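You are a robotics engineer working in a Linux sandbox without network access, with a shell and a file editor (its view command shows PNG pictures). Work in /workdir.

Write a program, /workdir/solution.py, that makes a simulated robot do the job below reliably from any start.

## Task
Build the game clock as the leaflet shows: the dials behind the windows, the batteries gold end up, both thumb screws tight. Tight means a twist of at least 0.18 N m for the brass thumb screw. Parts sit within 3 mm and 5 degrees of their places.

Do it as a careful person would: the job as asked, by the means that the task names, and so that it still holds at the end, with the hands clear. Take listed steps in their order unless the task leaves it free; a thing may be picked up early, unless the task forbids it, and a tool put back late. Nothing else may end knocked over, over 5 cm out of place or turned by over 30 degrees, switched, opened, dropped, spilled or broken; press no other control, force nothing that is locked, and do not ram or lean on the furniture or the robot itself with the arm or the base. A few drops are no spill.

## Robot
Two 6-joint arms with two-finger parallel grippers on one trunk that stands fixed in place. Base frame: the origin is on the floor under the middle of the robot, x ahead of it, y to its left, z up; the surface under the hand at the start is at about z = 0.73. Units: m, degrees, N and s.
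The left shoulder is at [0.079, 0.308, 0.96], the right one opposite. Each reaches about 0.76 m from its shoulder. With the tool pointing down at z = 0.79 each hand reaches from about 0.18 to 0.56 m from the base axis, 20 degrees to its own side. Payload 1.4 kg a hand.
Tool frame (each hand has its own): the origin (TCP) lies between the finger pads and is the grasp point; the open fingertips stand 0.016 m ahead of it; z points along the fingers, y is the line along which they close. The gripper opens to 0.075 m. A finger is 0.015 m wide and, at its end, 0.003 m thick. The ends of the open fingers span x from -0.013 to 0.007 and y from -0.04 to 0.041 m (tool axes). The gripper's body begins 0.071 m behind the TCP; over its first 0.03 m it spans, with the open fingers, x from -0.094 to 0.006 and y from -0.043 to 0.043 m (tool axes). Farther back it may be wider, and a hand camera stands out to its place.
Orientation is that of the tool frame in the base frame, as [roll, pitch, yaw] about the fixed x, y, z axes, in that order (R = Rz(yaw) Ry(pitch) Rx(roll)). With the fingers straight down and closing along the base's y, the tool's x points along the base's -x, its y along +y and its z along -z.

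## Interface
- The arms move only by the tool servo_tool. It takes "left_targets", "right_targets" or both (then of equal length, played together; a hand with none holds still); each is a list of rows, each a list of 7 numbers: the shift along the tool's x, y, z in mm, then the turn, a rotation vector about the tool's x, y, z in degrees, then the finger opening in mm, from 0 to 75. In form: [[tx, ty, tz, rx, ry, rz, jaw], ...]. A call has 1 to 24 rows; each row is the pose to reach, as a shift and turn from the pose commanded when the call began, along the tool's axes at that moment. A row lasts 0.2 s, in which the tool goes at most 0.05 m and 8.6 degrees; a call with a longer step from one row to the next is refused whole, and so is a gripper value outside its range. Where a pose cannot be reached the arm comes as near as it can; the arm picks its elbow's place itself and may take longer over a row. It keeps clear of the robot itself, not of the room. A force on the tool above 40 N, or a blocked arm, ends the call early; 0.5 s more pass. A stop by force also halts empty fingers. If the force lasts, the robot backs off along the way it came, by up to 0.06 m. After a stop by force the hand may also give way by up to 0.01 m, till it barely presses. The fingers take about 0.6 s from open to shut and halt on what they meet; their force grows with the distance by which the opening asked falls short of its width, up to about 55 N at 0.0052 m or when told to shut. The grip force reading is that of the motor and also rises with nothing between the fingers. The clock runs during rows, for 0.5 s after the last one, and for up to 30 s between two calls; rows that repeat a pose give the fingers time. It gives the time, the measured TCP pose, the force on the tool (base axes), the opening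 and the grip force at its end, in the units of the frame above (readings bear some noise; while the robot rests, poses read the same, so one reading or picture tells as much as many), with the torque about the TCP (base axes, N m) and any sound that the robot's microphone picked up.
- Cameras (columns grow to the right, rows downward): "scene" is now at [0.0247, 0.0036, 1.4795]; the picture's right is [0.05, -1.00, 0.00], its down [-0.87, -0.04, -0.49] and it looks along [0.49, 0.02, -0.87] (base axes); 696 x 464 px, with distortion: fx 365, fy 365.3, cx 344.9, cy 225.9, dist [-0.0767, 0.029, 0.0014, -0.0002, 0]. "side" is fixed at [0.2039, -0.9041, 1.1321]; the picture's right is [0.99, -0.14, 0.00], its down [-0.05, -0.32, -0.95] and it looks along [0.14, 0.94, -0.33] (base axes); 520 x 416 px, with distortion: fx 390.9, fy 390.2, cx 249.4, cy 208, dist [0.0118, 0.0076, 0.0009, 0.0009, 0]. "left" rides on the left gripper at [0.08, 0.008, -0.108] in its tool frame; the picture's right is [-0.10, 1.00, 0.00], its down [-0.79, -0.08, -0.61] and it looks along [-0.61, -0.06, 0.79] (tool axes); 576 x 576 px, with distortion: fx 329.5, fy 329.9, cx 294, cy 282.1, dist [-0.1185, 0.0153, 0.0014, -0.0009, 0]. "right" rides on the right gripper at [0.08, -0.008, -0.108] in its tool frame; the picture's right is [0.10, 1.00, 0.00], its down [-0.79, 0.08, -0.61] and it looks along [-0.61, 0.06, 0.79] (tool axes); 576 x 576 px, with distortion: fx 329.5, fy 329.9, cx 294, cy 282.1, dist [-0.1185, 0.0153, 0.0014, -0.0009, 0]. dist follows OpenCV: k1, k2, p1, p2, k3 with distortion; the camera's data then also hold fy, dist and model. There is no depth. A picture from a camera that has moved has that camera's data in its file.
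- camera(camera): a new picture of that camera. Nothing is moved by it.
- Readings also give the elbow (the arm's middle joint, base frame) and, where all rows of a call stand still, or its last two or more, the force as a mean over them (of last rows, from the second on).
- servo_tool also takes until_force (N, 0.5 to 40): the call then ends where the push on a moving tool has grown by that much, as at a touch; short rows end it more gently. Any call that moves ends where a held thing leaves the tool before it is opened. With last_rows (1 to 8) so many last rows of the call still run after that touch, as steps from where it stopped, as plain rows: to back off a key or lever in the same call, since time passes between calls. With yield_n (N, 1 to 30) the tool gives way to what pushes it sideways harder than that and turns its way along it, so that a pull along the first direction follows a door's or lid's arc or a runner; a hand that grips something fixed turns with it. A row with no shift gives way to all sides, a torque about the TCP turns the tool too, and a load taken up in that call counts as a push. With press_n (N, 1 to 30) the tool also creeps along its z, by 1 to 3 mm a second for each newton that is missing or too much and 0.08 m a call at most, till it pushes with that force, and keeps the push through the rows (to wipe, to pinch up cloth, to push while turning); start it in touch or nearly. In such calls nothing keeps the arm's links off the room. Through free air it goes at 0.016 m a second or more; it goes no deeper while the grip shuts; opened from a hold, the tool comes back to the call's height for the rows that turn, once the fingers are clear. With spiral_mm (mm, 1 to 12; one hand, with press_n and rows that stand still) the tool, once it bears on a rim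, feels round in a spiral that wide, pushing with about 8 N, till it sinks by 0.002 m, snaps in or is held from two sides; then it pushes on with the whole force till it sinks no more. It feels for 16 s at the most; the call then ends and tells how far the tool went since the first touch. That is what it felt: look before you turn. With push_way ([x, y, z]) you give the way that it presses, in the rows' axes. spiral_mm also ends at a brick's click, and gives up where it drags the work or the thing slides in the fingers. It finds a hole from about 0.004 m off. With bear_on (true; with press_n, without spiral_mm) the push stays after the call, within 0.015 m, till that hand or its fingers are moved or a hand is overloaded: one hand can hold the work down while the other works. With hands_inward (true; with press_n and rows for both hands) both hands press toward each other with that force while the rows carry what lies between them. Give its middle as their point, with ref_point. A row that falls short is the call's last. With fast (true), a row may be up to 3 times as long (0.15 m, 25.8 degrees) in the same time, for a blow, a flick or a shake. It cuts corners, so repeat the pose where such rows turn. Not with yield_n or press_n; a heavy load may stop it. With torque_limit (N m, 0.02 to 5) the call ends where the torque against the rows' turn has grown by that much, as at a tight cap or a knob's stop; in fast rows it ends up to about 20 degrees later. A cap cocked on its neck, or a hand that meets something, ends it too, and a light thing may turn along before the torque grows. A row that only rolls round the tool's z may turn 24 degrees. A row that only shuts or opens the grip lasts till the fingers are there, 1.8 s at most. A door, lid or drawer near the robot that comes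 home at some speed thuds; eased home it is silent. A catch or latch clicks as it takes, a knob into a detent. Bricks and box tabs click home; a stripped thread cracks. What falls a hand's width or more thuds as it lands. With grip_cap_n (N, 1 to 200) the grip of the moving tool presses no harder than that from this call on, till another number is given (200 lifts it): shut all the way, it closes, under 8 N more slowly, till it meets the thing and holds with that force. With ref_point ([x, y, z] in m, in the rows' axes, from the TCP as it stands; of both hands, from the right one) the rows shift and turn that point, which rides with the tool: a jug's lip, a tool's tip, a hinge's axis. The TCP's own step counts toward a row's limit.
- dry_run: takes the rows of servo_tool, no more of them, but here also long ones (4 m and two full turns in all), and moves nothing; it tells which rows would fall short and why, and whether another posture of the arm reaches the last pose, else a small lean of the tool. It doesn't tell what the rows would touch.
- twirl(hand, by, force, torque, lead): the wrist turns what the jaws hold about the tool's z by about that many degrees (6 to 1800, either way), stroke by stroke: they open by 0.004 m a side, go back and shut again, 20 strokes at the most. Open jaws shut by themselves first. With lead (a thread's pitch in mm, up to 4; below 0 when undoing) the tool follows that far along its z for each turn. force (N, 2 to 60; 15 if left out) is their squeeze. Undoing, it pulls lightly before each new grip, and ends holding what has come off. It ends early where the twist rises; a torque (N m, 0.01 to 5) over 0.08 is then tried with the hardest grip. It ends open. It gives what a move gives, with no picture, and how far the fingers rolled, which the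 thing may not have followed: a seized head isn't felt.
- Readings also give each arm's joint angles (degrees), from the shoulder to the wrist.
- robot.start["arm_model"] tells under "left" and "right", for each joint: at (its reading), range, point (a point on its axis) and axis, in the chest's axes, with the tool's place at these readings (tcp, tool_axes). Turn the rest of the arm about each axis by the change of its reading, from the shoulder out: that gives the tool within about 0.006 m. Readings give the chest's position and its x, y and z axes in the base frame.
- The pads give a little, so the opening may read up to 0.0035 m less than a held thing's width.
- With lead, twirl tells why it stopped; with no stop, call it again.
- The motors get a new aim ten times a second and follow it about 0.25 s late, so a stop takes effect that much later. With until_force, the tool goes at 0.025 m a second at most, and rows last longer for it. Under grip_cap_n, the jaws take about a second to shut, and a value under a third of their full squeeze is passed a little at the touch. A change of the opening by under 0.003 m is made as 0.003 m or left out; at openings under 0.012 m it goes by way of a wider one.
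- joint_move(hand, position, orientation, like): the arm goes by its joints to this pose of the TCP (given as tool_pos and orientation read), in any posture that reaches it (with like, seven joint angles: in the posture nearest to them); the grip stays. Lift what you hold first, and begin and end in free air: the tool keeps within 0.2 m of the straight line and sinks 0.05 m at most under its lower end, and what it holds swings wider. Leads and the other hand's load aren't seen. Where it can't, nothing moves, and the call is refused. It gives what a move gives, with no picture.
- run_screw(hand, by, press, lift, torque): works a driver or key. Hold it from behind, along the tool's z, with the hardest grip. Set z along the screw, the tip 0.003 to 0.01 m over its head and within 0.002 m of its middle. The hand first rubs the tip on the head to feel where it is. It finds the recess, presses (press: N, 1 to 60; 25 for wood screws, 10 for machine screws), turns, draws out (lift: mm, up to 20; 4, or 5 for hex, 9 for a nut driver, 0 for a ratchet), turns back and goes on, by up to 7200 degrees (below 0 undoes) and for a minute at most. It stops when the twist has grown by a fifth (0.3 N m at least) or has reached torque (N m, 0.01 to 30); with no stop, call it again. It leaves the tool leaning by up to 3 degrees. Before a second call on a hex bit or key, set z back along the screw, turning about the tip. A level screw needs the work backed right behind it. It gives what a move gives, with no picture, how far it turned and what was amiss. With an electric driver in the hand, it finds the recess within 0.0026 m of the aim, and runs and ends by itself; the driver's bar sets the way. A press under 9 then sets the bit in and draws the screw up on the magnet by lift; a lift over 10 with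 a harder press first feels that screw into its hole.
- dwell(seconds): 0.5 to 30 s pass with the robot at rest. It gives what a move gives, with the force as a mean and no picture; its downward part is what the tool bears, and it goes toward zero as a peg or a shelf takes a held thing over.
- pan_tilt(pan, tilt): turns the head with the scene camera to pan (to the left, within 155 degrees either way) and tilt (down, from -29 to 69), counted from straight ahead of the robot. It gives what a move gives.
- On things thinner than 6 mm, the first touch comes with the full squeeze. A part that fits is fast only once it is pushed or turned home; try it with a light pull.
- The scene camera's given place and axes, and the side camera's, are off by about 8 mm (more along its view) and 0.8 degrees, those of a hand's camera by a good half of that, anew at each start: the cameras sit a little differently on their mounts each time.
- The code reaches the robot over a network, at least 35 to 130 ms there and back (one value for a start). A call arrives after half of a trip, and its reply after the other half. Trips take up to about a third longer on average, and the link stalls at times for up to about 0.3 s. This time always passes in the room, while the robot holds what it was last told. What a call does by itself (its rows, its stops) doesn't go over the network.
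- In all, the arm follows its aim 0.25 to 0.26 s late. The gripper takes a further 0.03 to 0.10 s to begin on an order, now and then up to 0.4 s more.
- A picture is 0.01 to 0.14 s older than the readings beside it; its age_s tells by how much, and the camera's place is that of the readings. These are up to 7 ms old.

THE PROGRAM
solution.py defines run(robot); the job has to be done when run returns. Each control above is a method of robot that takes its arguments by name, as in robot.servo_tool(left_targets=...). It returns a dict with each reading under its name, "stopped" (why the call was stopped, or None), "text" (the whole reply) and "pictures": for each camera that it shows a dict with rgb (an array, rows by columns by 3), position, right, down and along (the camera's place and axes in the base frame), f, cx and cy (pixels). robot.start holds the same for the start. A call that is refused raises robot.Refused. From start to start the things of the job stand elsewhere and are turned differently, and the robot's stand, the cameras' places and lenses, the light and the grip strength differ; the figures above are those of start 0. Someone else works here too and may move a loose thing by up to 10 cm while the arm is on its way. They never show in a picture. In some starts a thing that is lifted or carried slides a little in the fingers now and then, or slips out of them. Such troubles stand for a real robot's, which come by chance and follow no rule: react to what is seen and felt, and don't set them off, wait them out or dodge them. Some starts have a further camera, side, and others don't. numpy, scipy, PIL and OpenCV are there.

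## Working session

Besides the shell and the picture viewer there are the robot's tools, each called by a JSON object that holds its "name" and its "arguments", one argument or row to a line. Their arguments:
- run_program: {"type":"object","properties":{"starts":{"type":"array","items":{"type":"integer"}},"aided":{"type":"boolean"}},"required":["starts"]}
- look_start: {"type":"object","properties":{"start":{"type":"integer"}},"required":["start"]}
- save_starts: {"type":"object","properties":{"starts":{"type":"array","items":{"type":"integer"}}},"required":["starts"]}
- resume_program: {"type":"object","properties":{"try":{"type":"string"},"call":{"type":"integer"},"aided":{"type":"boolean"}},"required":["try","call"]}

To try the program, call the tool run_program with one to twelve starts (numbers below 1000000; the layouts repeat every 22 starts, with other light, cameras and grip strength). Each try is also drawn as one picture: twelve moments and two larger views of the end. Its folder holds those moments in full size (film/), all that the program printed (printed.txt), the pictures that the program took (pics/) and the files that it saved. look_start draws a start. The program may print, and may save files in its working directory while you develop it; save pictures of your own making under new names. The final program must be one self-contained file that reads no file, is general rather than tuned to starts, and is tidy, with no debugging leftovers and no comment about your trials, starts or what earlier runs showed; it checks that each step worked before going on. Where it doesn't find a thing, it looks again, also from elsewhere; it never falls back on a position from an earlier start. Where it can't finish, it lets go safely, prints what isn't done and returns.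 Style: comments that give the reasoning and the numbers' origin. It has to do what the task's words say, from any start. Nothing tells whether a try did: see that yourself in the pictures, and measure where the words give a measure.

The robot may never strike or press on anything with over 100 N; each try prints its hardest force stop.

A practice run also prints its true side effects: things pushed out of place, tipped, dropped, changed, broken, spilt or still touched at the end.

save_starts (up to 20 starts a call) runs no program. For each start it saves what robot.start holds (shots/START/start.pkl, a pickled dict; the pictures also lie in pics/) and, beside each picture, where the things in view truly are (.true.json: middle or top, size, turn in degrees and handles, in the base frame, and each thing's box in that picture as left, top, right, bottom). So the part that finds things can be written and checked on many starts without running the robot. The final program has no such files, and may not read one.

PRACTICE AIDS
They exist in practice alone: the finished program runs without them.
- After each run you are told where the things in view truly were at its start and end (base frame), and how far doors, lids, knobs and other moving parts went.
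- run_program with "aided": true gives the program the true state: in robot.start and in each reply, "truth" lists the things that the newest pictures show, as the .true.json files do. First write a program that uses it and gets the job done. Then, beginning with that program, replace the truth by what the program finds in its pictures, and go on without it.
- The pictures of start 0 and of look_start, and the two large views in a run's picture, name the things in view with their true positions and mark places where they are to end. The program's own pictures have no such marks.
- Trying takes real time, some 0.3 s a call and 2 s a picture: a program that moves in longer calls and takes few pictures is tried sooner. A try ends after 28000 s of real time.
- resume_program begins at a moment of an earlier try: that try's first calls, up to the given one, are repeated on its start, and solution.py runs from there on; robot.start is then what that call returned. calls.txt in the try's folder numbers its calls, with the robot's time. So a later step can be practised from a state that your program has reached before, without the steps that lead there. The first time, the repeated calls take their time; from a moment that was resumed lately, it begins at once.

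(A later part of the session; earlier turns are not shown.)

```bash
cd /workdir; grep -n -B14 -A3 "Trouble" runs/048_start203/log.txt | cut -c1-200 | grep -v "look [0-9] True" | head -220
```

```text
8-   screw 4 [ 365. -165.  738.] yaw -144 tilt 66
9-   case 4 [561. 128. 783.] yaw 104 tilt 0
10-   holder 4 [410. 421. 741.] yaw -90 tilt 0
11-   screw 4 [357. 398. 739.] yaw 139 tilt 65
12-   black plunger 4 [560. 308. 749.] yaw 30 tilt 0
13-   top 4 [ 731. -145.  744.] yaw -89 tilt 0
14-   pane holder 4 [624. 366. 740.] yaw 88 tilt 0
15-   pane 3 [624. 366. 778.] yaw 88 tilt 2
16-   white plunger 2 [354. -29. 749.] yaw -5 tilt 0
17-== finding the case | call 53 look 14 t 118 cpu 32
18-facing 10.3
19-== choosing its place | call 53 look 14 t 118 cpu 32
20-site (array([0.48, 0.32]), 75, ['rocker', 'battery']) [49.  48.  65.8]
21-== moving the case | call 53 look 14 t 118 cpu 49
22:Trouble: there is no way to bring the rocker to its place.
23-== choosing its place | call 56 look 15 t 141 cpu 51
24-site (array([0.48, 0.32]), 75, ['rocker', 'battery']) [42.4 41.2 59.4]
25-== moving the case | call 56 look 15 t 141 cpu 68
--
134-  miss [-1.0, -0.8, -0.3, 0.1, -0.4, -0.1]
135-  width 10.9 of 12.2, 51 N
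136-  hold True False case False [0.1, -0.3, -0.7, -0.8, 0.2, -0.5]
137-  hold True False case True [-0.2, -0.0, 0.3, -0.2, 0.2, -0.0]
138-  hold True False case True [-0.0, -0.0, 0.2, -0.1, 0.1, 0.0]
139-  peck 0 mouth 10.0 drop 0.0 [0.3, 0.5, 2.5, 0.1, 0.0, -0.1]
140-  peck 1 mouth 10.0 drop 0.0 [0.0, -0.3, -0.1, -0.1, -0.1, -0.2]
141-  hold True False case True [-0.1, -0.0, -0.0, -0.1, 0.0, 0.0]
142-  depth [0.0, -0.4, 0.3, -0.2, -0.1, -0.1]
143-  seated True False 3 [-0.1, -0.2, 0.2, -0.3, -0.1, -0.1]
144-== the battery (part 5) | call 257 look 69 t 499 cpu 111
145-battery left cost 0.2 18 tilt 10/10 skew 0 t 498.9
146:Trouble: the left arm did not get where it was sent.
147-== the battery (part 5) | call 262 look 69 t 510 cpu 112
148-battery left cost 0.2 18 tilt 10/10 skew 0 t 509.5
149:Trouble: the left arm did not get where it was sent.
150-== the battery (part 5) | call 266 look 69 t 517 cpu 113
151-battery left cost 0.3 18 tilt 10/10 skew 0 t 517.1
152-  anchor [5.8, -1.6, 16.7, 0.8, 1.2, -0.2]
153:Trouble: the left arm did not get where it was sent.
154-== the battery (part 5) | call 270 look 69 t 524 cpu 114
155-battery left cost 0.3 18 tilt 10/10 skew 0 t 524.5
156:Trouble: the left arm did not get where it was sent.
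157-== the battery (part 5) | call 274 look 69 t 534 cpu 115
158-battery left cost 0.4 18 tilt 10/10 skew 0 t 534.0
159:Trouble: the left arm was stopped: stopped in row 24 (left hand): the force on the tool passed its limit at 40 N (the readings are from after the stop); the commanded pose is now the measured one.
160-== the battery (part 5) | call 277 look 69 t 544 cpu 116
161-battery left cost 0.5 18 tilt 10/10 skew 0 t 544.1
162:Trouble: the left arm was stopped: stopped in row 3 (left hand): the force on the tool passed its limit at 40 N (the readings are from after the stop); the commanded pose is now the measured one.
163-== the battery (part 5) | call 281 look 69 t 555 cpu 118
164-battery left cost 0.7 18 tilt 10/10 skew 0 t 555.1
165:Trouble: the left arm was stopped: stopped in row 4 (left hand): the force on the tool passed its limit at 40 N (the readings are from after the stop); the commanded pose is now the measured one.
166-== the battery (part 5) | call 285 look 69 t 566 cpu 119
167-battery left cost 0.8 18 tilt 0/0 skew 0 t 566.2
--
216-  miss [0.6, -2.0, -0.1, 0.6, 0.1, 0.4]
217-  width 13.6 of 13.0, 52 N
218-  hold True False case False [0.6, -0.2, -0.5, -0.7, -0.1, 0.0]
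219-  hold True False case False [-0.1, 0.0, 0.2, -0.0, 0.3, 0.0]
220-  hold True False case True [-0.0, -0.0, 0.2, -0.0, 0.0, 0.0]
221-  hold True False case False [0.0, 0.0, -0.1, 0.0, 0.0, -0.0]
222-  peck 0 mouth 6.0 drop 0.0 [-0.3, -0.0, 1.3, 0.0, 0.3, 0.1]
223-  hold True False case False [0.0, 0.0, -0.0, 0.0, -0.0, -0.0]
224-  depth [-0.4, -0.0, 1.6, 0.0, 0.3, 0.1]
225-  seated True False 3 [-0.3, -0.2, 1.3, -0.1, 0.2, 0.1]
226-== the black plunger (part 8) | call 397 look 101 t 756 cpu 139
227-black plunger left cost 0.3 22 tilt 10/10 skew 0 t 755.7
228-  look 1 False True [-0.0, -0.0, -0.0, 0.0, -0.0, -0.0]
229-  look 2 False True [0.0, -0.0, -0.0, 0.0, -0.0, -0.0]
230:Trouble: the black plunger can't be made out from above it.
231-== the black plunger (part 8) | call 408 look 104 t 777 cpu 141
232-black plunger left cost 0.6 22 tilt 10/10 skew 0 t 777.1
233-  look 1 False True [0.0, 0.0, -0.0, 0.0, -0.0, -0.0]
--
276-  peck 29 mouth 18.7 drop 0.0 [-0.0, 1.5, 19.5, -0.1, 0.3, 0.0]
277-  hold True False case True [0.1, 0.0, -0.0, 0.0, -0.1, -0.0]
278-  peck 30 mouth 18.7 drop 0.0 [-2.6, 1.5, 19.2, -0.1, 0.1, 0.0]
279-  peck 31 mouth 18.7 drop 0.0 [2.2, -1.1, 19.7, -0.1, -0.1, 0.0]
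280-  peck 32 mouth 18.7 drop 0.0 [2.3, -0.3, 19.5, -0.7, -0.3, 0.0]
281-  peck 33 mouth 18.7 drop 0.0 [-0.9, -3.0, 19.6, -0.5, -0.2, 0.0]
282-  hold True False case True [-0.0, -0.0, 0.0, -0.0, 0.0, 0.0]
283-  peck 34 mouth 18.7 drop 0.0 [1.8, -0.8, 19.8, -0.2, 0.1, 0.0]
284-  peck 35 mouth 18.7 drop 0.0 [-1.1, 1.4, 19.8, -0.2, -0.2, 0.0]
285-  peck 36 mouth 18.7 drop 0.0 [-0.4, -2.3, 19.9, -0.3, 0.1, 0.0]
286-  peck 37 mouth 18.7 drop 0.0 [1.0, 0.6, 19.6, -0.7, -0.1, 0.0]
287-  hold True False case True [-0.4, 0.0, 0.1, -0.0, 0.4, 0.0]
288-  peck 38 mouth 18.7 drop 0.0 [-3.3, 4.3, 19.5, 0.4, 0.1, 0.0]
289-  peck 39 mouth 18.7 drop 0.0 [2.0, -1.0, 19.6, -0.4, -0.0, 0.0]
290:Trouble: the black plunger does not go in.
291-== the black plunger (part 8) | call 480 look 120 t 912 cpu 151
292-black plunger left cost 0.2 21 tilt 10/20 skew 0 t 903.5
293-  hold True False case True [0.3, -0.0, -0.2, 0.0, 0.0, 0.0]
--
331-  peck 29 mouth 18.7 drop 0.0 [0.3, 1.1, 19.1, -0.3, 0.4, 0.0]
332-  hold True False case True [0.1, -0.0, -0.0, 0.0, -0.1, -0.0]
333-  peck 30 mouth 18.7 drop 0.0 [-1.2, -1.7, 19.3, -1.0, -0.4, 0.0]
334-  peck 31 mouth 18.7 drop 0.0 [-0.0, 1.1, 18.8, -0.1, 0.2, 0.0]
335-  peck 32 mouth 18.7 drop 0.0 [1.3, 2.3, 19.5, -0.2, -0.0, 0.0]
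336-  peck 33 mouth 18.7 drop 0.0 [-0.5, 1.3, 19.0, 0.1, -0.4, 0.0]
337-  hold True False case True [0.1, 0.0, -0.1, 0.0, -0.0, 0.0]
338-  peck 34 mouth 18.7 drop 0.0 [1.9, -2.1, 19.5, -0.3, 0.2, 0.0]
339-  peck 35 mouth 18.7 drop 0.0 [-0.6, 0.6, 19.2, -0.3, -0.3, 0.0]
340-  peck 36 mouth 18.7 drop 0.0 [0.0, -3.9, 19.5, -0.5, 0.1, 0.0]
341-  peck 37 mouth 18.7 drop 0.0 [1.6, 0.8, 19.3, -0.5, -0.0, 0.0]
342-  hold True False case True [-0.3, 0.0, 0.1, 0.0, 0.3, 0.0]
343-  peck 38 mouth 18.7 drop 0.0 [-1.8, 0.6, 19.0, -0.2, -0.3, 0.0]
344-  peck 39 mouth 18.7 drop 0.0 [0.7, -1.2, 19.1, -0.4, 0.3, 0.0]
345:Trouble: the black plunger does not go in.
346-== putting down the black plunger | call 546 look 133 t 1035 cpu 156
347-black plunger left cost 4.0 None tilt 11/20 skew 0 t 1026.4
348-  hold True False case False [0.1, 0.0, 0.1, 0.0, -0.2, -0.0]
```

```bash
cd /workdir; sed -n 1,40p runs/048_start203/log.txt | cut -c1-160; sed -n 166,180p runs/048_start203/log.txt;  sed -n 231,262p runs/048_start203/log.txt; sed -n 345,400p runs/048_start203/log.txt; cat dev/t2.py; cd dev; python t2.py 048_start203 495 570 left | cut -c1-220 | head -70
```

```text
   rocker rest 4 [444. 121. 736.] yaw 90 tilt 0
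   movement 4 [433. 596. 768.] yaw -3 tilt 0
   rocker 4 [404. 261. 736.] yaw -40 tilt 90
   battery 4 [506. 270. 755.] yaw 5 tilt 0
   holder 4 [ 410. -179.  741.] yaw -90 tilt 0
   movement 4 [ 504. -134.  768.] yaw -43 tilt 0
   battery 4 [ 459. -234.  755.] yaw -2 tilt 0
   screw 4 [ 365. -165.  738.] yaw -144 tilt 66
   case 4 [561. 128. 783.] yaw 104 tilt 0
   holder 4 [410. 421. 741.] yaw -90 tilt 0
   screw 4 [357. 398. 739.] yaw 139 tilt 65
   black plunger 4 [560. 308. 749.] yaw 30 tilt 0
   top 4 [ 731. -145.  744.] yaw -89 tilt 0
   pane holder 4 [624. 366. 740.] yaw 88 tilt 0
   pane 3 [624. 366. 778.] yaw 88 tilt 2
   white plunger 2 [354. -29. 749.] yaw -5 tilt 0
== finding the case | call 53 look 14 t 118 cpu 32
facing 10.3
== choosing its place | call 53 look 14 t 118 cpu 32
site (array([0.48, 0.32]), 75, ['rocker', 'battery']) [49.  48.  65.8]
== moving the case | call 53 look 14 t 118 cpu 49
Trouble: there is no way to bring the rocker to its place.
== choosing its place | call 56 look 15 t 141 cpu 51
site (array([0.48, 0.32]), 75, ['rocker', 'battery']) [42.4 41.2 59.4]
== moving the case | call 56 look 15 t 141 cpu 68
rocker left cost 5.7 None tilt 0/0 skew 0 t 140.9
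  look 0 True False [-0.1, -0.2, -0.0, 0.0, -0.0, 0.0]
  look 1 True False [-0.0, -0.1, 0.0, 0.0, -0.0, 0.1]
  look 2 True False [-0.0, -0.1, 0.1, 0.0, -0.0, 0.1]
  miss [1.3, -1.0, 1.5, 0.2, 0.3, -0.1]
  miss [0.7, 0.0, -0.6, 0.1, 0.1, 0.0]
  width 10.9 of 12.2, 52 N
  hold True False case False [0.0, 0.1, -0.5, 0.7, 0.3, -0.1]
  hold True False case False [-0.1, -0.0, -0.1, 0.4, -0.1, 0.0]
  down [0.2, -0.7, 1.8, 0.3, -0.1, 0.2]
  put True [0.7, 0.0, -0.0, 0.1, -0.0, -0.2]
== moving the case | call 79 look 21 t 197 cpu 73
battery left cost 4.2 None tilt 40/40 skew 0 t 197.1
  look 0 True False [0.1, 0.1, -0.1, -0.0, -0.0, 0.0]
  look 1 True False [0.0, 0.1, -0.1, -0.0, -0.1, 0.0]
== the battery (part 5) | call 285 look 69 t 566 cpu 119
battery left cost 0.8 18 tilt 0/0 skew 0 t 566.2
  look 0 True False [0.1, -0.1, 0.0, -0.0, -0.0, -0.0]
  look 1 True False [0.1, -0.2, 0.0, -0.0, -0.0, -0.0]
  look 2 True False [0.2, -0.2, 0.1, -0.0, -0.0, 0.0]
  miss [-0.4, -0.1, -0.1, 0.1, 0.3, 0.0]
  width 12.3 of 13.6, 52 N
  hold True False case True [0.2, -0.1, 0.2, -0.2, -0.4, 0.0]
  hold True False case True [-0.3, -0.0, 0.1, -0.1, 0.4, 0.0]
  hold True False case True [-0.6, -0.0, 0.5, -0.0, 0.4, 0.0]
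  peck 0 mouth 28.0 drop 7.9 [0.3, -2.0, 28.6, -0.3, -0.0, 0.0]
  peck 1 mouth 28.0 drop 7.9 [0.5, -0.7, 28.4, -0.3, -0.3, 0.0]
  hold True False case True [-0.3, -0.0, 0.4, -0.0, 0.3, 0.0]
  peck 2 mouth 28.0 drop 7.9 [0.8, 1.6, 20.8, -0.2, -0.2, 0.0]
  hold False True case True [0.0, -0.0, -0.0, -0.0, 0.0, 0.0]
== the black plunger (part 8) | call 408 look 104 t 777 cpu 141
black plunger left cost 0.6 22 tilt 10/10 skew 0 t 777.1
  look 1 False True [0.0, 0.0, -0.0, 0.0, -0.0, -0.0]
  look 2 False True [0.0, 0.0, -0.0, 0.0, -0.0, -0.0]
  miss [-0.6, 0.5, 0.2, -0.2, -0.2, -0.1]
  width 21.8 of 23.8, 52 N
  hold True False case False [-3.4, -0.0, -1.0, 0.1, 6.6, 0.0]
  hold True False case True [-1.3, 0.2, 0.7, -0.1, 0.4, -0.0]
  hold True False case True [-0.5, -0.0, 0.2, -0.2, 0.4, -0.0]
  peck 0 mouth 18.7 drop 0.0 [2.2, -0.5, 19.0, -0.3, -0.3, 0.0]
  peck 1 mouth 18.7 drop 0.0 [-1.5, -2.1, 19.0, -0.6, 0.0, 0.0]
  hold True False case True [0.0, 0.1, 0.0, 0.0, -0.1, -0.0]
  peck 2 mouth 18.7 drop 0.0 [-2.4, 0.3, 18.9, -0.1, 0.1, 0.0]
  peck 3 mouth 18.7 drop 0.0 [-0.6, 1.4, 18.9, -0.0, 0.3, 0.0]
  peck 4 mouth 18.7 drop 0.0 [0.4, -2.5, 19.5, -0.7, -0.0, 0.0]
  peck 5 mouth 18.7 drop 0.0 [1.8, -0.9, 19.4, -0.4, -0.2, 0.0]
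  hold True False case True [-0.0, -0.0, -0.0, -0.0, 0.0, 0.0]
  peck 6 mouth 18.7 drop 0.0 [1.1, 1.2, 19.4, -0.3, -0.3, 0.0]
  peck 7 mouth 18.7 drop 0.0 [-0.6, -2.0, 19.1, -0.7, -0.1, 0.0]
  peck 8 mouth 18.7 drop 0.0 [0.4, 1.5, 19.1, -0.1, 0.1, 0.0]
  peck 9 mouth 18.7 drop 0.0 [-1.5, 0.3, 19.3, -0.3, 0.0, 0.0]
  hold True False case True [-0.1, 0.1, 0.0, 0.1, 0.1, -0.0]
  peck 10 mouth 18.7 drop 0.0 [1.1, -1.9, 19.4, -0.6, -0.3, 0.0]
  peck 11 mouth 18.7 drop 0.0 [1.0, 1.1, 19.4, -0.6, -0.1, 0.0]
  peck 12 mouth 18.7 drop 0.0 [-1.8, 1.4, 18.8, -0.2, 0.0, 0.0]
  peck 13 mouth 18.7 drop 0.0 [1.7, -1.2, 19.6, -0.5, -0.1, 0.0]
  hold True False case True [-0.1, -0.0, 0.1, -0.1, 0.1, -0.0]
  peck 14 mouth 18.7 drop 0.0 [-2.0, 1.6, 19.4, -0.2, -0.0, 0.0]
  peck 15 mouth 18.7 drop 0.0 [0.3, -0.0, 19.2, -0.1, -0.1, 0.0]
  peck 16 mouth 18.7 drop 0.0 [1.7, -0.3, 19.4, -0.4, 0.2, 0.0]
  peck 17 mouth 18.7 drop 0.0 [-0.7, 0.6, 19.6, -0.1, -0.5, 0.0]
  hold True False case True [0.0, 0.0, -0.0, 0.0, 0.0, 0.0]
Trouble: the black plunger does not go in.
== putting down the black plunger | call 546 look 133 t 1035 cpu 156
black plunger left cost 4.0 None tilt 11/20 skew 0 t 1026.4
  hold True False case False [0.1, 0.0, 0.1, 0.0, -0.2, -0.0]
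  down [0.0, 0.1, 0.8, -0.1, -0.3, 0.1]
  put True [3.7, -0.7, -0.0, -0.0, 0.0, 0.0]
== the black plunger (part 8) | call 557 look 135 t 1059 cpu 159
black plunger left cost 0.3 2 tilt 0/0 skew 0 t 1058.8
  look 0 True False [0.3, 1.0, 0.0, 0.0, -0.0, -0.0]
  look 1 True False [0.3, 1.3, 0.1, -0.0, -0.1, 0.0]
  look 2 True False [0.3, 1.4, 0.1, -0.0, -0.1, 0.0]
  miss [0.7, 0.5, -2.8, -0.1, -0.2, 0.1]
  miss [-0.2, 0.2, -1.0, -0.1, 0.2, -0.0]
  width 21.8 of 23.8, 52 N
  hold True False case False [1.5, -0.2, -1.7, -0.1, -0.6, 0.0]
  hold True False case True [-0.1, 0.1, -0.1, 0.1, 0.4, 0.0]
  hold True False case True [-0.1, 0.1, 0.0, 0.1, 0.0, 0.0]
  peck 0 mouth 18.7 drop 0.0 [0.2, -0.4, 15.4, -0.3, -0.0, 0.0]
  peck 1 mouth 18.7 drop 0.0 [0.5, -0.3, 15.0, -0.3, -0.2, 0.0]
  hold True False case True [-0.2, 0.0, -0.0, 0.0, 0.5, -0.0]
  peck 2 mouth 18.7 drop 0.0 [0.3, 0.4, 8.6, -0.3, 0.1, 0.0]
  peck 3 mouth 18.7 drop 0.0 [-0.1, -0.0, -2.3, -0.1, 0.2, 0.0]
  hold True False case True [-0.3, 0.0, -0.0, 0.1, 0.7, -0.0]
  depth [-0.3, -0.1, -2.5, -0.4, 0.9, 0.0]
  seated True False 3 [-0.3, -0.0, -1.2, 0.0, -0.0, 0.0]
== the white plunger (part 9) | call 589 look 144 t 1109 cpu 163
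white plunger left cost 0.1 19 tilt 10/10 skew 0 t 1109.0
  look 0 True False [0.0, 0.0, -0.0, 0.0, -0.0, -0.0]
  look 1 True False [0.2, 0.0, 0.0, -0.0, 0.0, 0.0]
  look 2 True False [0.3, 0.0, 0.0, -0.0, 0.0, 0.0]
  miss [1.4, -1.5, 0.5, 0.2, 0.2, 0.0]
  width 21.9 of 23.8, 52 N
  hold False True case False [0.0, 0.0, 0.0, 0.0, 0.0, 0.0]
  hold True False case True [0.2, -0.1, -0.8, -0.0, 1.0, -0.0]
  hold True False case True [-0.1, 0.1, -0.1, 0.2, 0.0, 0.0]
  peck 0 mouth 18.7 drop 0.0 [-0.4, 0.3, 11.2, -0.1, 0.1, 0.0]
  peck 1 mouth 18.7 drop 0.0 [0.1, 0.1, -1.7, 0.0, -0.1, 0.0]
  hold True False case True [0.2, -0.0, -0.2, -0.0, -0.2, -0.0]
  depth [-0.2, -0.0, -1.8, -0.3, -0.0, 0.0]
  seated True False 3 [0.0, 0.6, -0.8, -0.4, -0.1, 0.0]
== the screw (part 10) | call 615 look 152 t 1152 cpu 166
screw right cost 1.9 22 tilt 12/55 skew 0 t 1045.9
  look 0 True False [-0.1, -0.3, -0.1, 0.0, -0.1, -0.0]
  look 1 True False [-0.3, -0.3, 0.1, 0.2, 0.6, -0.2]
  look 2 True False [-0.3, -0.3, 0.0, 0.2, 0.6, -0.3]
  miss [3.7, -4.0, -10.0, 1.1, 1.2, 0.3]
  miss [-1.3, -1.1, 0.7, 0.7, -0.1, -0.0]
  width 22.2 of 23.6, 52 N
  hold True False case False [1.6, -0.0, 0.1, 0.2, -2.4, 0.0]
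  hold True False case True [0.4, 0.1, 0.2, 0.2, -0.9, -0.0]
  hold False False case True [0.0, 0.0, -0.0, 0.0, -0.0, -0.0]
  peck 0 mouth 8.9 drop 0.0 [4.3, -2.1, 8.9, -0.6, -1.3, 0.0]
  peck 1 mouth 8.9 drop 0.0 [-0.8, 0.7, 1.3, -0.4, -0.2, 0.0]
  hold True False case True [0.4, 0.0, -0.2, -0.0, 1.3, -0.0]
  depth [0.2, 0.3, 1.4, 0.2, 0.8, 0.0]
  seated True False 3 [-0.1, -0.1, -0.8, -0.2, -0.0, 0.0]
import sys
from rr import *
np.set_printoptions(precision=1,suppress=True,linewidth=200)
L=load(sys.argv[1]);t0,t1=float(sys.argv[2]),float(sys.argv[3]);t=0
for x in L:
    if x[0]=='read':
        t=x[2]['time_s'] if len(x)>2 else x[1]['time_s'];r=x[1]
        if t0<=t<=t1: print('read t %.1f'%t,*[(np.array(r[a+'_tool_pos'])*1000,np.array(r[a+'_joint angles']),np.array(r[a+'_contact_force'])) for a in sys.argv[4:5]],r['stopped'],r['text'][:200].replace('\n',' ') if len(sys.argv)>5 else '')
    elif x[0]=='follow' and t0<=t<=t1: print('   follow',x[1],'goal',x[2]/DEG,'aim',x[3]/DEG,'got',x[5]/DEG)
read t 495.4 (array([480.2, 308.1, 841.5]), array([-5.4, 35.5,  0. , 89.3, 49.1, 93.4, 69.6]), array([0.7, 1. , 2.3])) None 
   follow left goal [  5.4  35.8  -0.4 -41.3   3.4  69.8] aim [  5.5  36.4  -0.1 -41.8   3.5  70. ] got [  5.4  35.5  -0.7 -40.9   3.4  69.6]
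read t 496.9 (array([480.1, 308.2, 841.3]), array([-5.4, 35.6,  0. , 89.3, 49.1, 93.4, 69.6]), array([ 0.2, -0.4,  2.1])) None 
read t 498.9 (array([480.8, 307.7, 861.1]), array([-5.3, 34.1,  0. , 87. , 52.7, 93.4, 69.7]), array([ 4.2,  1.1, -1.5])) None 
   follow left goal [  5.4  34.1  -3.2 -37.    3.3  69.6] aim [  5.5  33.1  -3.6 -36.7   3.5  69.8] got [  5.3  34.   -3.  -37.3   3.4  69.7]
read t 501.7 (array([480.8, 307.9, 861.2]), array([-5.3, 34.1,  0. , 86.9, 52.8, 93.4, 69.7]), array([ 0.4,  0.4, -1.7])) None 
read t 505.4 (array([555.5, 516. , 907. ]), array([-23.3,  59.8,   0. ,  31.4,  68.3,  96.4,  20.9]), array([-9.2, -4. , -3.2])) None 
   follow left goal [ 23.3  60.4 -60.  -17.    6.4  20.8] aim [ 23.5  61.2 -60.4 -17.5   6.8  20.4] got [ 23.3  60.1 -59.  -21.5   6.3  20.9]
read t 506.2 (array([554.7, 515.7, 905.8]), array([-23.3,  59.8,   0. ,  31.7,  68.2,  96.4,  20.9]), array([-8.5, -3.8, -3.2])) None 
read t 507.1 (array([555. , 514.4, 901.6]), array([-23.1,  60.1,   0. ,  32. ,  67.9,  96.3,  20.9]), array([-13.6,  -5.9,  -5.1])) None 
read t 509.5 (array([531. , 503.1, 972.7]), array([-23.1,  50. ,   0. ,  34.8,  73.3,  96.3,  21. ]), array([6.2, 1.7, 1.5])) None 
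   follow left goal [ 23.1  50.2 -55.6 -14.4   6.4  21. ] aim [ 23.1  49.  -55.2 -14.2   6.3  20.9] got [ 23.   50.  -55.2 -16.8   6.3  21. ]
read t 513.0 (array([549.1, 514.9, 898.3]), array([-22.7,  60.2,   0. ,  32.6,  68.1,  91.3,  -8.2]), array([-16.3,  -5.7,  -5.6])) None 
   follow left goal [ 22.6  60.4 -59.9 -17.7   1.3  -8.1] aim [ 22.4  61.2 -60.3 -18.2   0.8  -8.4] got [ 22.6  60.3 -57.6 -21.8   1.3  -8.2]
read t 513.8 (array([549.1, 514.8, 898.3]), array([-22.6,  60.2,   0. ,  32.6,  68.1,  91.3,  -8.2]), array([-15.4,  -6.1,  -6.1])) None 
read t 514.7 (array([549.4, 516.1, 891.2]), array([-22.7,  61.7,   0. ,  31.1,  68.7,  91.3,  -8.2]), array([8.1, 3.7, 1.6])) None 
read t 517.1 (array([520.9, 503.3, 962.3]), array([-22.7,  50.3,   0. ,  36.3,  73.8,  91.3,  -8.1]), array([5.9, 2.2, 0.8])) None 
   follow left goal [ 22.7  50.7 -54.3 -14.9   1.3  -8.2] aim [ 22.6  49.5 -53.9 -14.6   1.3  -8. ] got [ 22.7  50.3 -53.7 -16.2   1.3  -8.2]
read t 520.5 (array([560.2, 519.9, 890.8]), array([-22. ,  61.1,   0. ,  32.7,  66.9,  86.5, -37. ]), array([-26.4,  -9.7, -10.6])) None 
   follow left goal [ 21.9  60.5 -60.1 -15.6  -3.3 -37.1] aim [ 21.7  61.3 -60.5 -15.4  -3.9 -37.4] got [ 22.   61.1 -57.2 -23.2  -3.5 -37. ]
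read t 521.3 (array([558.1, 519.7, 872.4]), array([-22. ,  62.2,   0. ,  34.8,  65.2,  86.6, -37. ]), array([11.5,  5.5,  0.6])) stopped (left hand): the force on the tool passed its limit at 40 N (the readings are from 
read t 522.1 (array([559.4, 520.5, 864.2]), array([-22.1,  64.1,   0. ,  32.7,  65.9,  86.6, -37. ]), array([9.4, 4.5, 2. ])) None 
read t 524.5 (array([523.2, 504.2, 933.9]), array([-21.9,  51. ,   0. ,  41.5,  71.3,  86.6, -37. ]), array([7. , 3.2, 2.4])) None 
   follow left goal [ 22.   50.9 -48.2 -19.9  -3.4 -36.9] aim [ 21.8  49.7 -47.8 -19.7  -3.3 -36.7] got [ 21.9  50.9 -48.4 -18.8  -3.3 -36.9]
read t 529.9 (array([560.8, 518.1, 880.5]), array([-23.9,  61.9,   0. ,  33.2,  67.9, 100.3,  49.9]), array([-17.1,  -7.2, -10. ])) None 
   follow left goal [ 23.9  60.6 -60.3 -13.9  10.5  50.1] aim [ 24.1  61.4 -60.7 -13.6  10.9  50.3] got [ 23.9  61.9 -56.7 -22.1  10.3  49.9]
read t 530.7 (array([560.1, 517.8, 880. ]), array([-23.9,  61.5,   0. ,  34.2,  67.4, 100.4,  49.9]), array([-29.4, -12.2, -10.8])) None 
read t 531.6 (array([562.5, 517.3, 869.9]), array([-23.8,  63.7,   0. ,  32.2,  67.8, 100.2,  49.8]), array([ 9.5,  3.7, -0.2])) None 
read t 534.0 (array([526.7, 501.3, 941.2]), array([-23.7,  50.7,   0. ,  40.1,  73.6, 100.2,  49.9]), array([6.5, 2.9, 1.3])) None 
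   follow left goal [ 23.8  51.  -50.  -17.3  10.2  49.8] aim [ 23.9  49.9 -49.5 -17.   10.1  49.6] got [ 23.7  50.7 -49.9 -16.4  10.3  49.9]
read t 540.8 (array([573. , 524.7, 876.1]), array([-21.5,  63. ,   0. ,  32.8,  67.2,  83.4, -66.4]), array([9.1, 3.9, 0. ])) stopped in row 24 (left hand): the force on the tool passed its limit at 40 N (the readings ar
read t 541.7 (array([574.3, 526.6, 884.6]), array([-21.6,  62.6,   0. ,  31.9,  67.6,  83.4, -66.4]), array([5.2, 1.4, 1.7])) None 
read t 544.1 (array([540.7, 511.3, 956. ]), array([-21.5,  50.9,   0. ,  37.4,  74.2,  83.4, -66.3]), array([7.5, 3. , 3. ])) None 
   follow left goal [ 21.5  50.9 -52.  -16.7  -6.6 -66.3] aim [ 21.3  49.7 -51.6 -16.4  -6.5 -66. ] got [ 21.4  50.8 -52.5 -15.9  -6.6 -66.4]
read t 550.7 (array([573.7, 517.7, 911. ]), array([-23.8,  58.8,   0. ,  33.4,  67.8, 100.5,  62.8]), array([-22.2,  -9.7, -12. ])) None 
read t 551.8 (array([582.3, 522.8, 888.5]), array([-23.9,  61.8,   0. ,  32.8,  66.3, 101.1,  69.5]), array([9.7, 4. , 0.1])) stopped in row 3 (left hand): the force on the tool passed its limit at 40 N (the readings are
read t 552.6 (array([582.4, 523.8, 887.1]), array([-24.1,  61.8,   0. ,  33. ,  65.9, 101. ,  69.4]), array([6.8, 3.9, 1.3])) None 
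read t 555.1 (array([547.4, 508.5, 956.8]), array([-24.1,  49.7,   0. ,  39.6,  71.9, 101. ,  69.5]), array([7.5, 2.1, 3. ])) None 
   follow left goal [ 24.2  50.2 -51.2 -18.3  11.   69.4] aim [ 24.3  49.  -50.8 -18.   10.8  69.1] got [ 24.1  49.7 -50.5 -18.1  11.   69.5]
read t 561.7 (array([563.9, 534. , 922.3]), array([-21.9,  58.4,   0. ,  32. ,  69.4,  86.5, -62.5]), array([-8. , -3. , -4.8])) None 
read t 563.0 (array([581.7, 538.4, 898.6]), array([-21.8,  61.2,   0. ,  32.6,  66. ,  85. , -75.1]), array([10.2,  4.6,  0.1])) stopped in row 4 (left hand): the force on the tool passed its limit at 40 N (the readings 
read t 563.8 (array([582. , 539.6, 903.5]), array([-21.8,  60.7,   0. ,  32.5,  66.2,  85. , -75.1]), array([-10.4,  -3.9,  -3.1])) None 
read t 566.2 (array([548.9, 524.2, 977. ]), array([-21.7,  50. ,   0. ,  35.4,  73.8,  85.1, -75. ]), array([7.6, 2.1, 2.8])) None 
   follow left goal [ 21.7  50.3 -54.2 -16.7  -4.9 -74.9] aim [ 21.5  49.1 -53.8 -16.4  -4.8 -74.7] got [ 21.7  49.9 -54.3 -16.3  -5.  -75. ]
```

View /workdir/runs/048_start203/film.png

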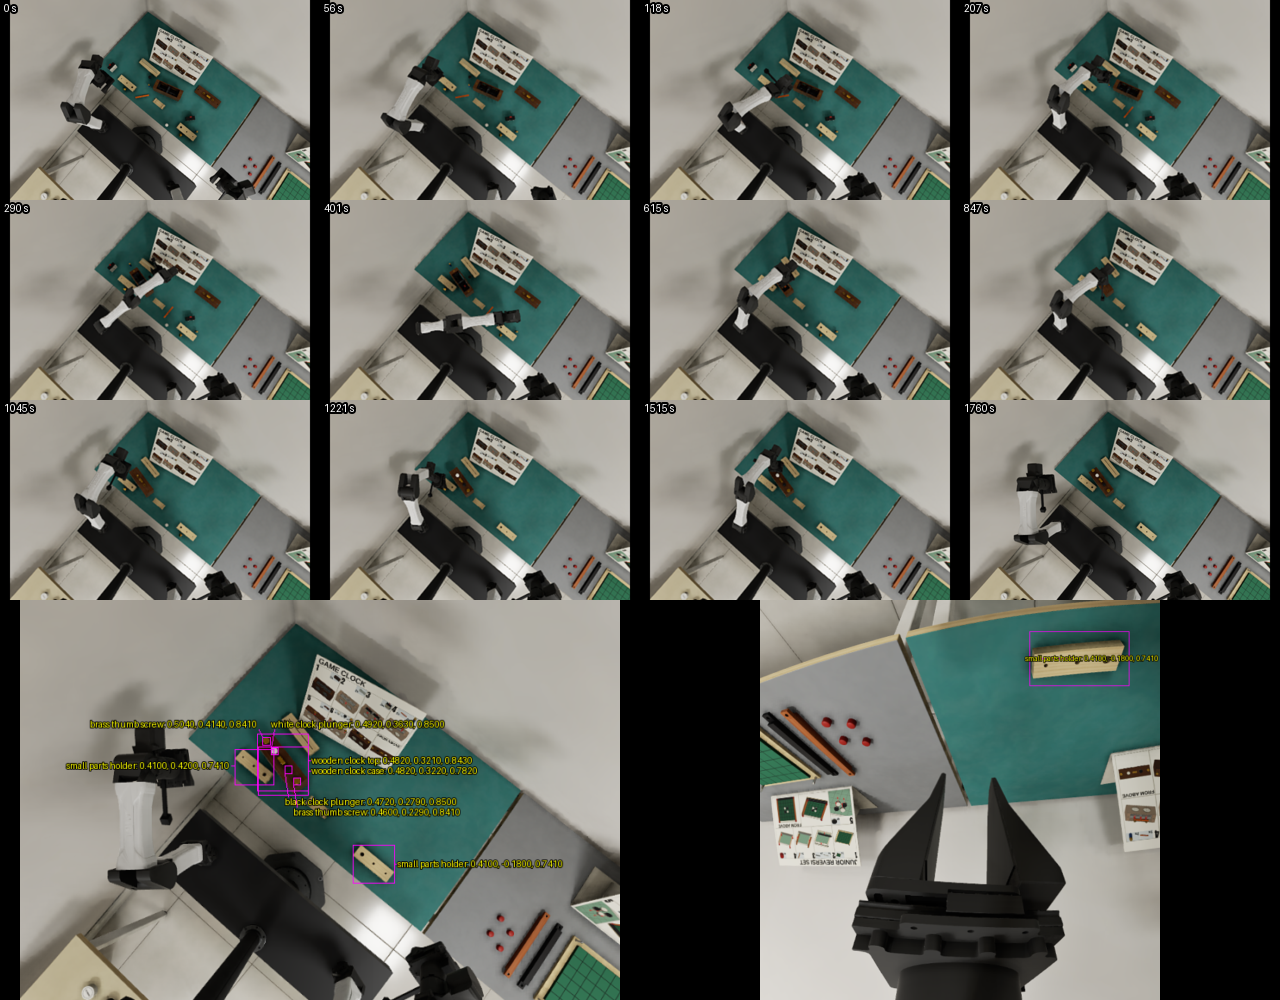

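```bash
cd /workdir; cat src/20_kinematics.py src/45_arm.py; cat dev/t4.py
```

```text
# ----------------------------------------------------------------------------- kinematics
# The chain of robot.start["arm_model"], restated with zero angles where the upper arm stands
# upright, the forearm level and the fingers point down.

UPPER_ARM, FOREARM, WRIST_DROP = 0.264, np.array([0.245, 0, 0.06]), 0.074
JOINTS = (((0, 0, 0), Z), ((0.02, 0, 0), Y), (UPPER_ARM * Z, Y), (FOREARM, Y),
          (-WRIST_DROP * Z, X), ((0, 0, 0), Z))
FLANGE = pose(np.diag([-1.0, 1, -1]), (-0.044, 0, -0.1663))
LOW = np.array([-148, -88, -88, -178, -88, -118]) * DEG
HIGH = np.array([173, 118, 85, -2, 88, 118]) * DEG


def chain(base, q):
    """The frames of the six joints and of the tool, for joint angles (..., 6)."""
    frames = [base]
    for j, (offset, axis) in enumerate(JOINTS):
        frames.append(frames[-1] @ pose(about(axis, q[..., j]), offset))
    return frames[1:] + [frames[-1] @ FLANGE]


def solve(base, tool):
    """Joint angles (elbow up) for tool poses; NaN where the arm is too short."""
    wrist = inv(base) @ tool @ inv(FLANGE)
    p = wrist[..., :3, 3]
    q1 = np.arctan2(p[..., 1], p[..., 0])
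    R = about(Z, -q1) @ wrist[..., :3, :3]
    pitch = np.arctan2(R[..., 0, 2], R[..., 2, 2])
    out = np.hypot(p[..., 0], p[..., 1]) - JOINTS[1][0][0] + WRIST_DROP * np.sin(pitch)
    up = p[..., 2] + WRIST_DROP * np.cos(pitch)
    fore = norm(FOREARM)
    cosine = (out ** 2 + up ** 2 - UPPER_ARM ** 2 - fore ** 2) / (2 * UPPER_ARM * fore)
    bend = np.arccos(np.where(np.abs(cosine) <= 1, cosine, np.nan))
    q2 = np.arctan2(out, up) - np.arctan2(fore * np.sin(bend), UPPER_ARM + fore * np.cos(bend))
    q3 = bend - np.arctan2(FOREARM[0], FOREARM[2])
    return np.stack([q1, q2, q3, pitch - q2 - q3, -np.arcsin(np.clip(R[..., 1, 2], -1, 1)),
                     np.arctan2(R[..., 1, 0], R[..., 1, 1])], -1)


def jacobian(frames):
    """Motion of the tool per joint, as (velocity of the base origin, spin) in base axes."""
    axes = np.stack([F[..., :3, :3] @ axis for F, (_, axis) in zip(frames, JOINTS)], -2)
    points = np.stack([F[..., :3, 3] for F in frames[:6]], -2)
    return np.swapaxes(np.concatenate([np.cross(points, axes), axes], -1), -1, -2)


def levers(frames, point, force):
    """The torque on each joint of a force that acts at a point."""
    return np.einsum("...ij,...i->...j", jacobian(frames),
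                     np.concatenate([np.broadcast_to(force, point.shape), np.cross(point, force)], -1))


def room(q):
    """How far the joints are from their limits; the elbow's limit is the stretched arm."""
    stretch = q[..., 2] + np.arctan2(FOREARM[0], FOREARM[2])
    least = np.minimum(np.minimum(q - LOW, HIGH - q).min(-1), stretch - 12 * DEG)
    return np.nan_to_num(least, nan=-1.0)
# ------------------------------------------------------------------------ model of an arm

# A finger in the tool frame (mm), measured with the other hand's camera. At each z: the x of
# its slanted far edge and its thickness; the edge near the camera runs straight along z.
FINGER = np.array([(16, -6, 2.5), (0, -19, 4.5), (-12, -30, 7), (-35, -53, 14.5), (-46, -72, 19),
                   (-52, -94, 22), (-59, -94, 25)]) * MM
FINGER_NEAR = 6.5 * MM


def finger(z):
    return (np.interp(-z, -FINGER[:, 0], FINGER[:, k]) for k in (1, 2))


class Arm:
    """Where an arm truly is, from its readings and from the errors found so far.

    The errors come in six groups of six. For each joint: a fixed offset, sag in proportion
    to the hand's lever, play that falls to the side of the last motion, and a drift that
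    takes up the rest and is forgotten as the arm moves on. Then the small displacements of
    the arm's base and of the camera on its mount.
    """
    # The pitch and the lean of the wrist give the most: 2 to 3 degrees for 0.3 m of lever.
    USUAL = np.array([[0] * 6, (0, 0.35, -0.05, 1.9, 2.7, 0), (-0.15, -0.04, 0, -0.01, -0.03, -0.04)]
                     + [[0] * 6] * 3) * DEG
    DOUBT = np.r_[np.array([0.6, 0.5, 0.6, 2.8, 2, 2.2, 0.01, 0.15, 0.15, 0.6, 0.7, 1,
                            0.03, 0.03, 0.03, 0.04, 0.04, 0.04, 0.12, 0.12, 0.12, 0.2, 0.2, 0.2]) * DEG,
                  np.sqrt(np.diag(spread(1.5, 0.2))), np.sqrt(np.diag(spread((4, 4, 6.5), 0.4)))]

    def __init__(self, name, slot, start):
        self.name, self.slots = name, slice(slot, slot + 36)
        points = np.add(start["arm_model"][name]["point"], start["chest position"])
        self.base = pose(p=np.round((*points[0, :2], points[1, 2]), 3))
        self.errors, self.side, self.q = self.prior()[0], np.zeros(6), None
        self.read(start)
        picture = start["pictures"][name]
        axes = Rotation.from_matrix(np.c_[picture["right"], picture["down"], picture["along"]])
        self.mount = inv(chain(self.base, self.q)[-1]) @ pose(axes.as_matrix(), picture["position"])
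        self.lens, self.gauged = Lens(picture), []

    def prior(self):
        """The errors' mean and covariance at the start.

        The fingertips are read to some mm though the wrist is off by degrees. So the readings
        must count from a base that is set to make up for offsets and sag as well as it can,
        over the middle of the arm's range; its displacement follows from them.
        """
        tips = pose(FLANGE[:3, :3], self.base[:3, 3] + grid((0.3, 0.44), (-0.1, 0.1), (-0.17, -0.07)))
        q = solve(self.base, tips)
        J, at_tips = jacobian(chain(self.base, q)), np.array([adjoint(inv(tip))[:3] for tip in tips])
        misses = at_tips @ np.concatenate([J, J * self.lever(q)[:, None]], 2)
        mix = np.eye(36)
        mix[24:30, :12] = -np.linalg.lstsq(np.vstack(at_tips) @ adjoint(self.base), np.vstack(misses), rcond=None)[0]
        return (mix @ self.USUAL.ravel()).reshape(6, 6), mix * self.DOUBT ** 2 @ mix.T

    def read(self, reply):
        """Takes the motors' angles from the tool's pose, which is given more finely than they."""
        R = Rotation.from_euler("xyz", reply[self.name + "_orientation"], degrees=True).as_matrix()
        q = solve(self.base, pose(R, reply[self.name + "_tool_pos"]))
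        if np.isnan(q).any():
            mirror = -1 if self.name == "left" else 1
            q = (np.delete(reply[self.name + "_joint angles"], 2) - (0, 0, 90, 90, 90, 0)) * DEG
            q *= (mirror, 1, 1, 1, -mirror, -mirror)
        self.q, self.width = q, max(reply[self.name + "_width"], 0)

    def lever(self, q):
        frames = chain(self.base, q)
        return levers(frames, apply(frames[-1], (-0.04, 0, -0.1)), -Z / 0.3)

    def bend(self, q, side):
        offset, sag, play, drift = self.errors[:4]
        return offset + sag * self.lever(q) + play * side + drift

    def frames(self, q=None, side=0):
        """The true frames at these motor angles, or as the arm stands."""
        if q is None:
            q, side = self.q, self.side
        return chain(self.base @ nudge(self.errors[4]), q + self.bend(q, side))

    def tool(self, q=None, side=0):
        return self.frames(q, side)[-1]

    def angles(self, tool, side=0):
        """The motor angles that bring the tool to these true poses."""
        q = solve(self.base @ nudge(self.errors[4]), tool)
        known = np.nan_to_num(q)
        return q - self.bend(known - self.errors[0], side)

    def eye(self):
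        return self.mount @ nudge(self.errors[5])

    def camera(self):
        return self.tool() @ self.eye()

    def sway(self, camera=False):
        """The motion of the tool or the camera, in base axes, for each of the errors."""
        J = jacobian(self.frames())
        return np.hstack([J, J * self.lever(self.q), J * self.side, J, adjoint(self.base),
                          adjoint(self.camera()) * camera])

    def mask(self, width, margin):
        """The pixels that the hand covers; below the fingers' roots nothing is of use."""
        mask = np.zeros(self.lens.size[::-1], np.uint8)
        for side in (-1, 1):
            rings = [[(x, side * (width / 2 + y), z) for x in (far, FINGER_NEAR) for y in (0, thick)]
                     for z, far, thick in FINGER]
            rings = self.lens.project(apply(inv(self.eye()), np.array(rings))).round().astype(np.int32)
            for pair in zip(rings, rings[1:]):
                hull = cv2.convexHull(np.vstack(pair))
                cv2.fillConvexPoly(mask, hull, 1)
                cv2.polylines(mask, [hull], True, 1, 2 * margin + 1)
        root = self.lens.project(apply(inv(self.eye()), (FINGER_NEAR, 0, FINGER[-1, 0])))
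        mask[int(root[1]) - 15:] = mask[:3] = mask[:, :3] = mask[:, -3:] = 1
        return mask > 0

    def finger_marks(self, T):
        """The outline of the fingertips, as marks for View.align; T is the tool in the camera."""
        z = np.linspace(14, -10, 13) * MM
        far, thick = finger(z)
        points, across = [], []
        for side in (-1, 1):
            outer = np.c_[0 * z + FINGER_NEAR, side * (self.width / 2 + thick), z]
            inner = np.c_[far, 0 * z + side * self.width / 2, z]
            tip = np.array([FINGER_NEAR, side * (self.width / 2 + FINGER[0, 2] / 2), FINGER[0, 0]])
            lines = [(outer, side * Y), (tip + np.outer(np.linspace(-0.4, 0.4, 5), Y * MM), Z)]
            for line, outward in lines + [(inner, -side * Y)] * (self.width > 0.03):
                way = unit(np.cross(line - inv(T)[:3, 3], np.gradient(line, axis=0)))
                points.append(line)
                across.append(way * np.sign(way @ outward)[:, None])
        points = np.vstack(points)
        step = PAINT_MIX[COLOURS.index("table")] - PAINT_MIX[COLOURS.index("dark")]
        return points, np.vstack(across), step + 0 * points, np.zeros(len(points), bool)
from rr import *
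for d in sorted(glob.glob('/workdir/runs/044_*')+glob.glob('/workdir/runs/039_*')+glob.glob('/workdir/runs/045_*')):
    run=d.split('/')[-1];L=load(run)
    for i,x in enumerate(L):
        if x[0]=='follow' and np.abs(x[2]-x[5]).max()>3.2*DEG and run not in('044_start181',) and x[6]>=0:
            r=L[i-1][1];n=x[1]
            if np.abs(x[2]-x[5])[:5].max()>3.2*DEG: print(run,n,'t',r['time_s'],'goal',np.round(x[2]/DEG),'short',np.round((x[2]-x[5])/DEG,1),r[n+'_tool_pos'],np.round(r[n+'_contact_force']),'load',x[6])
```

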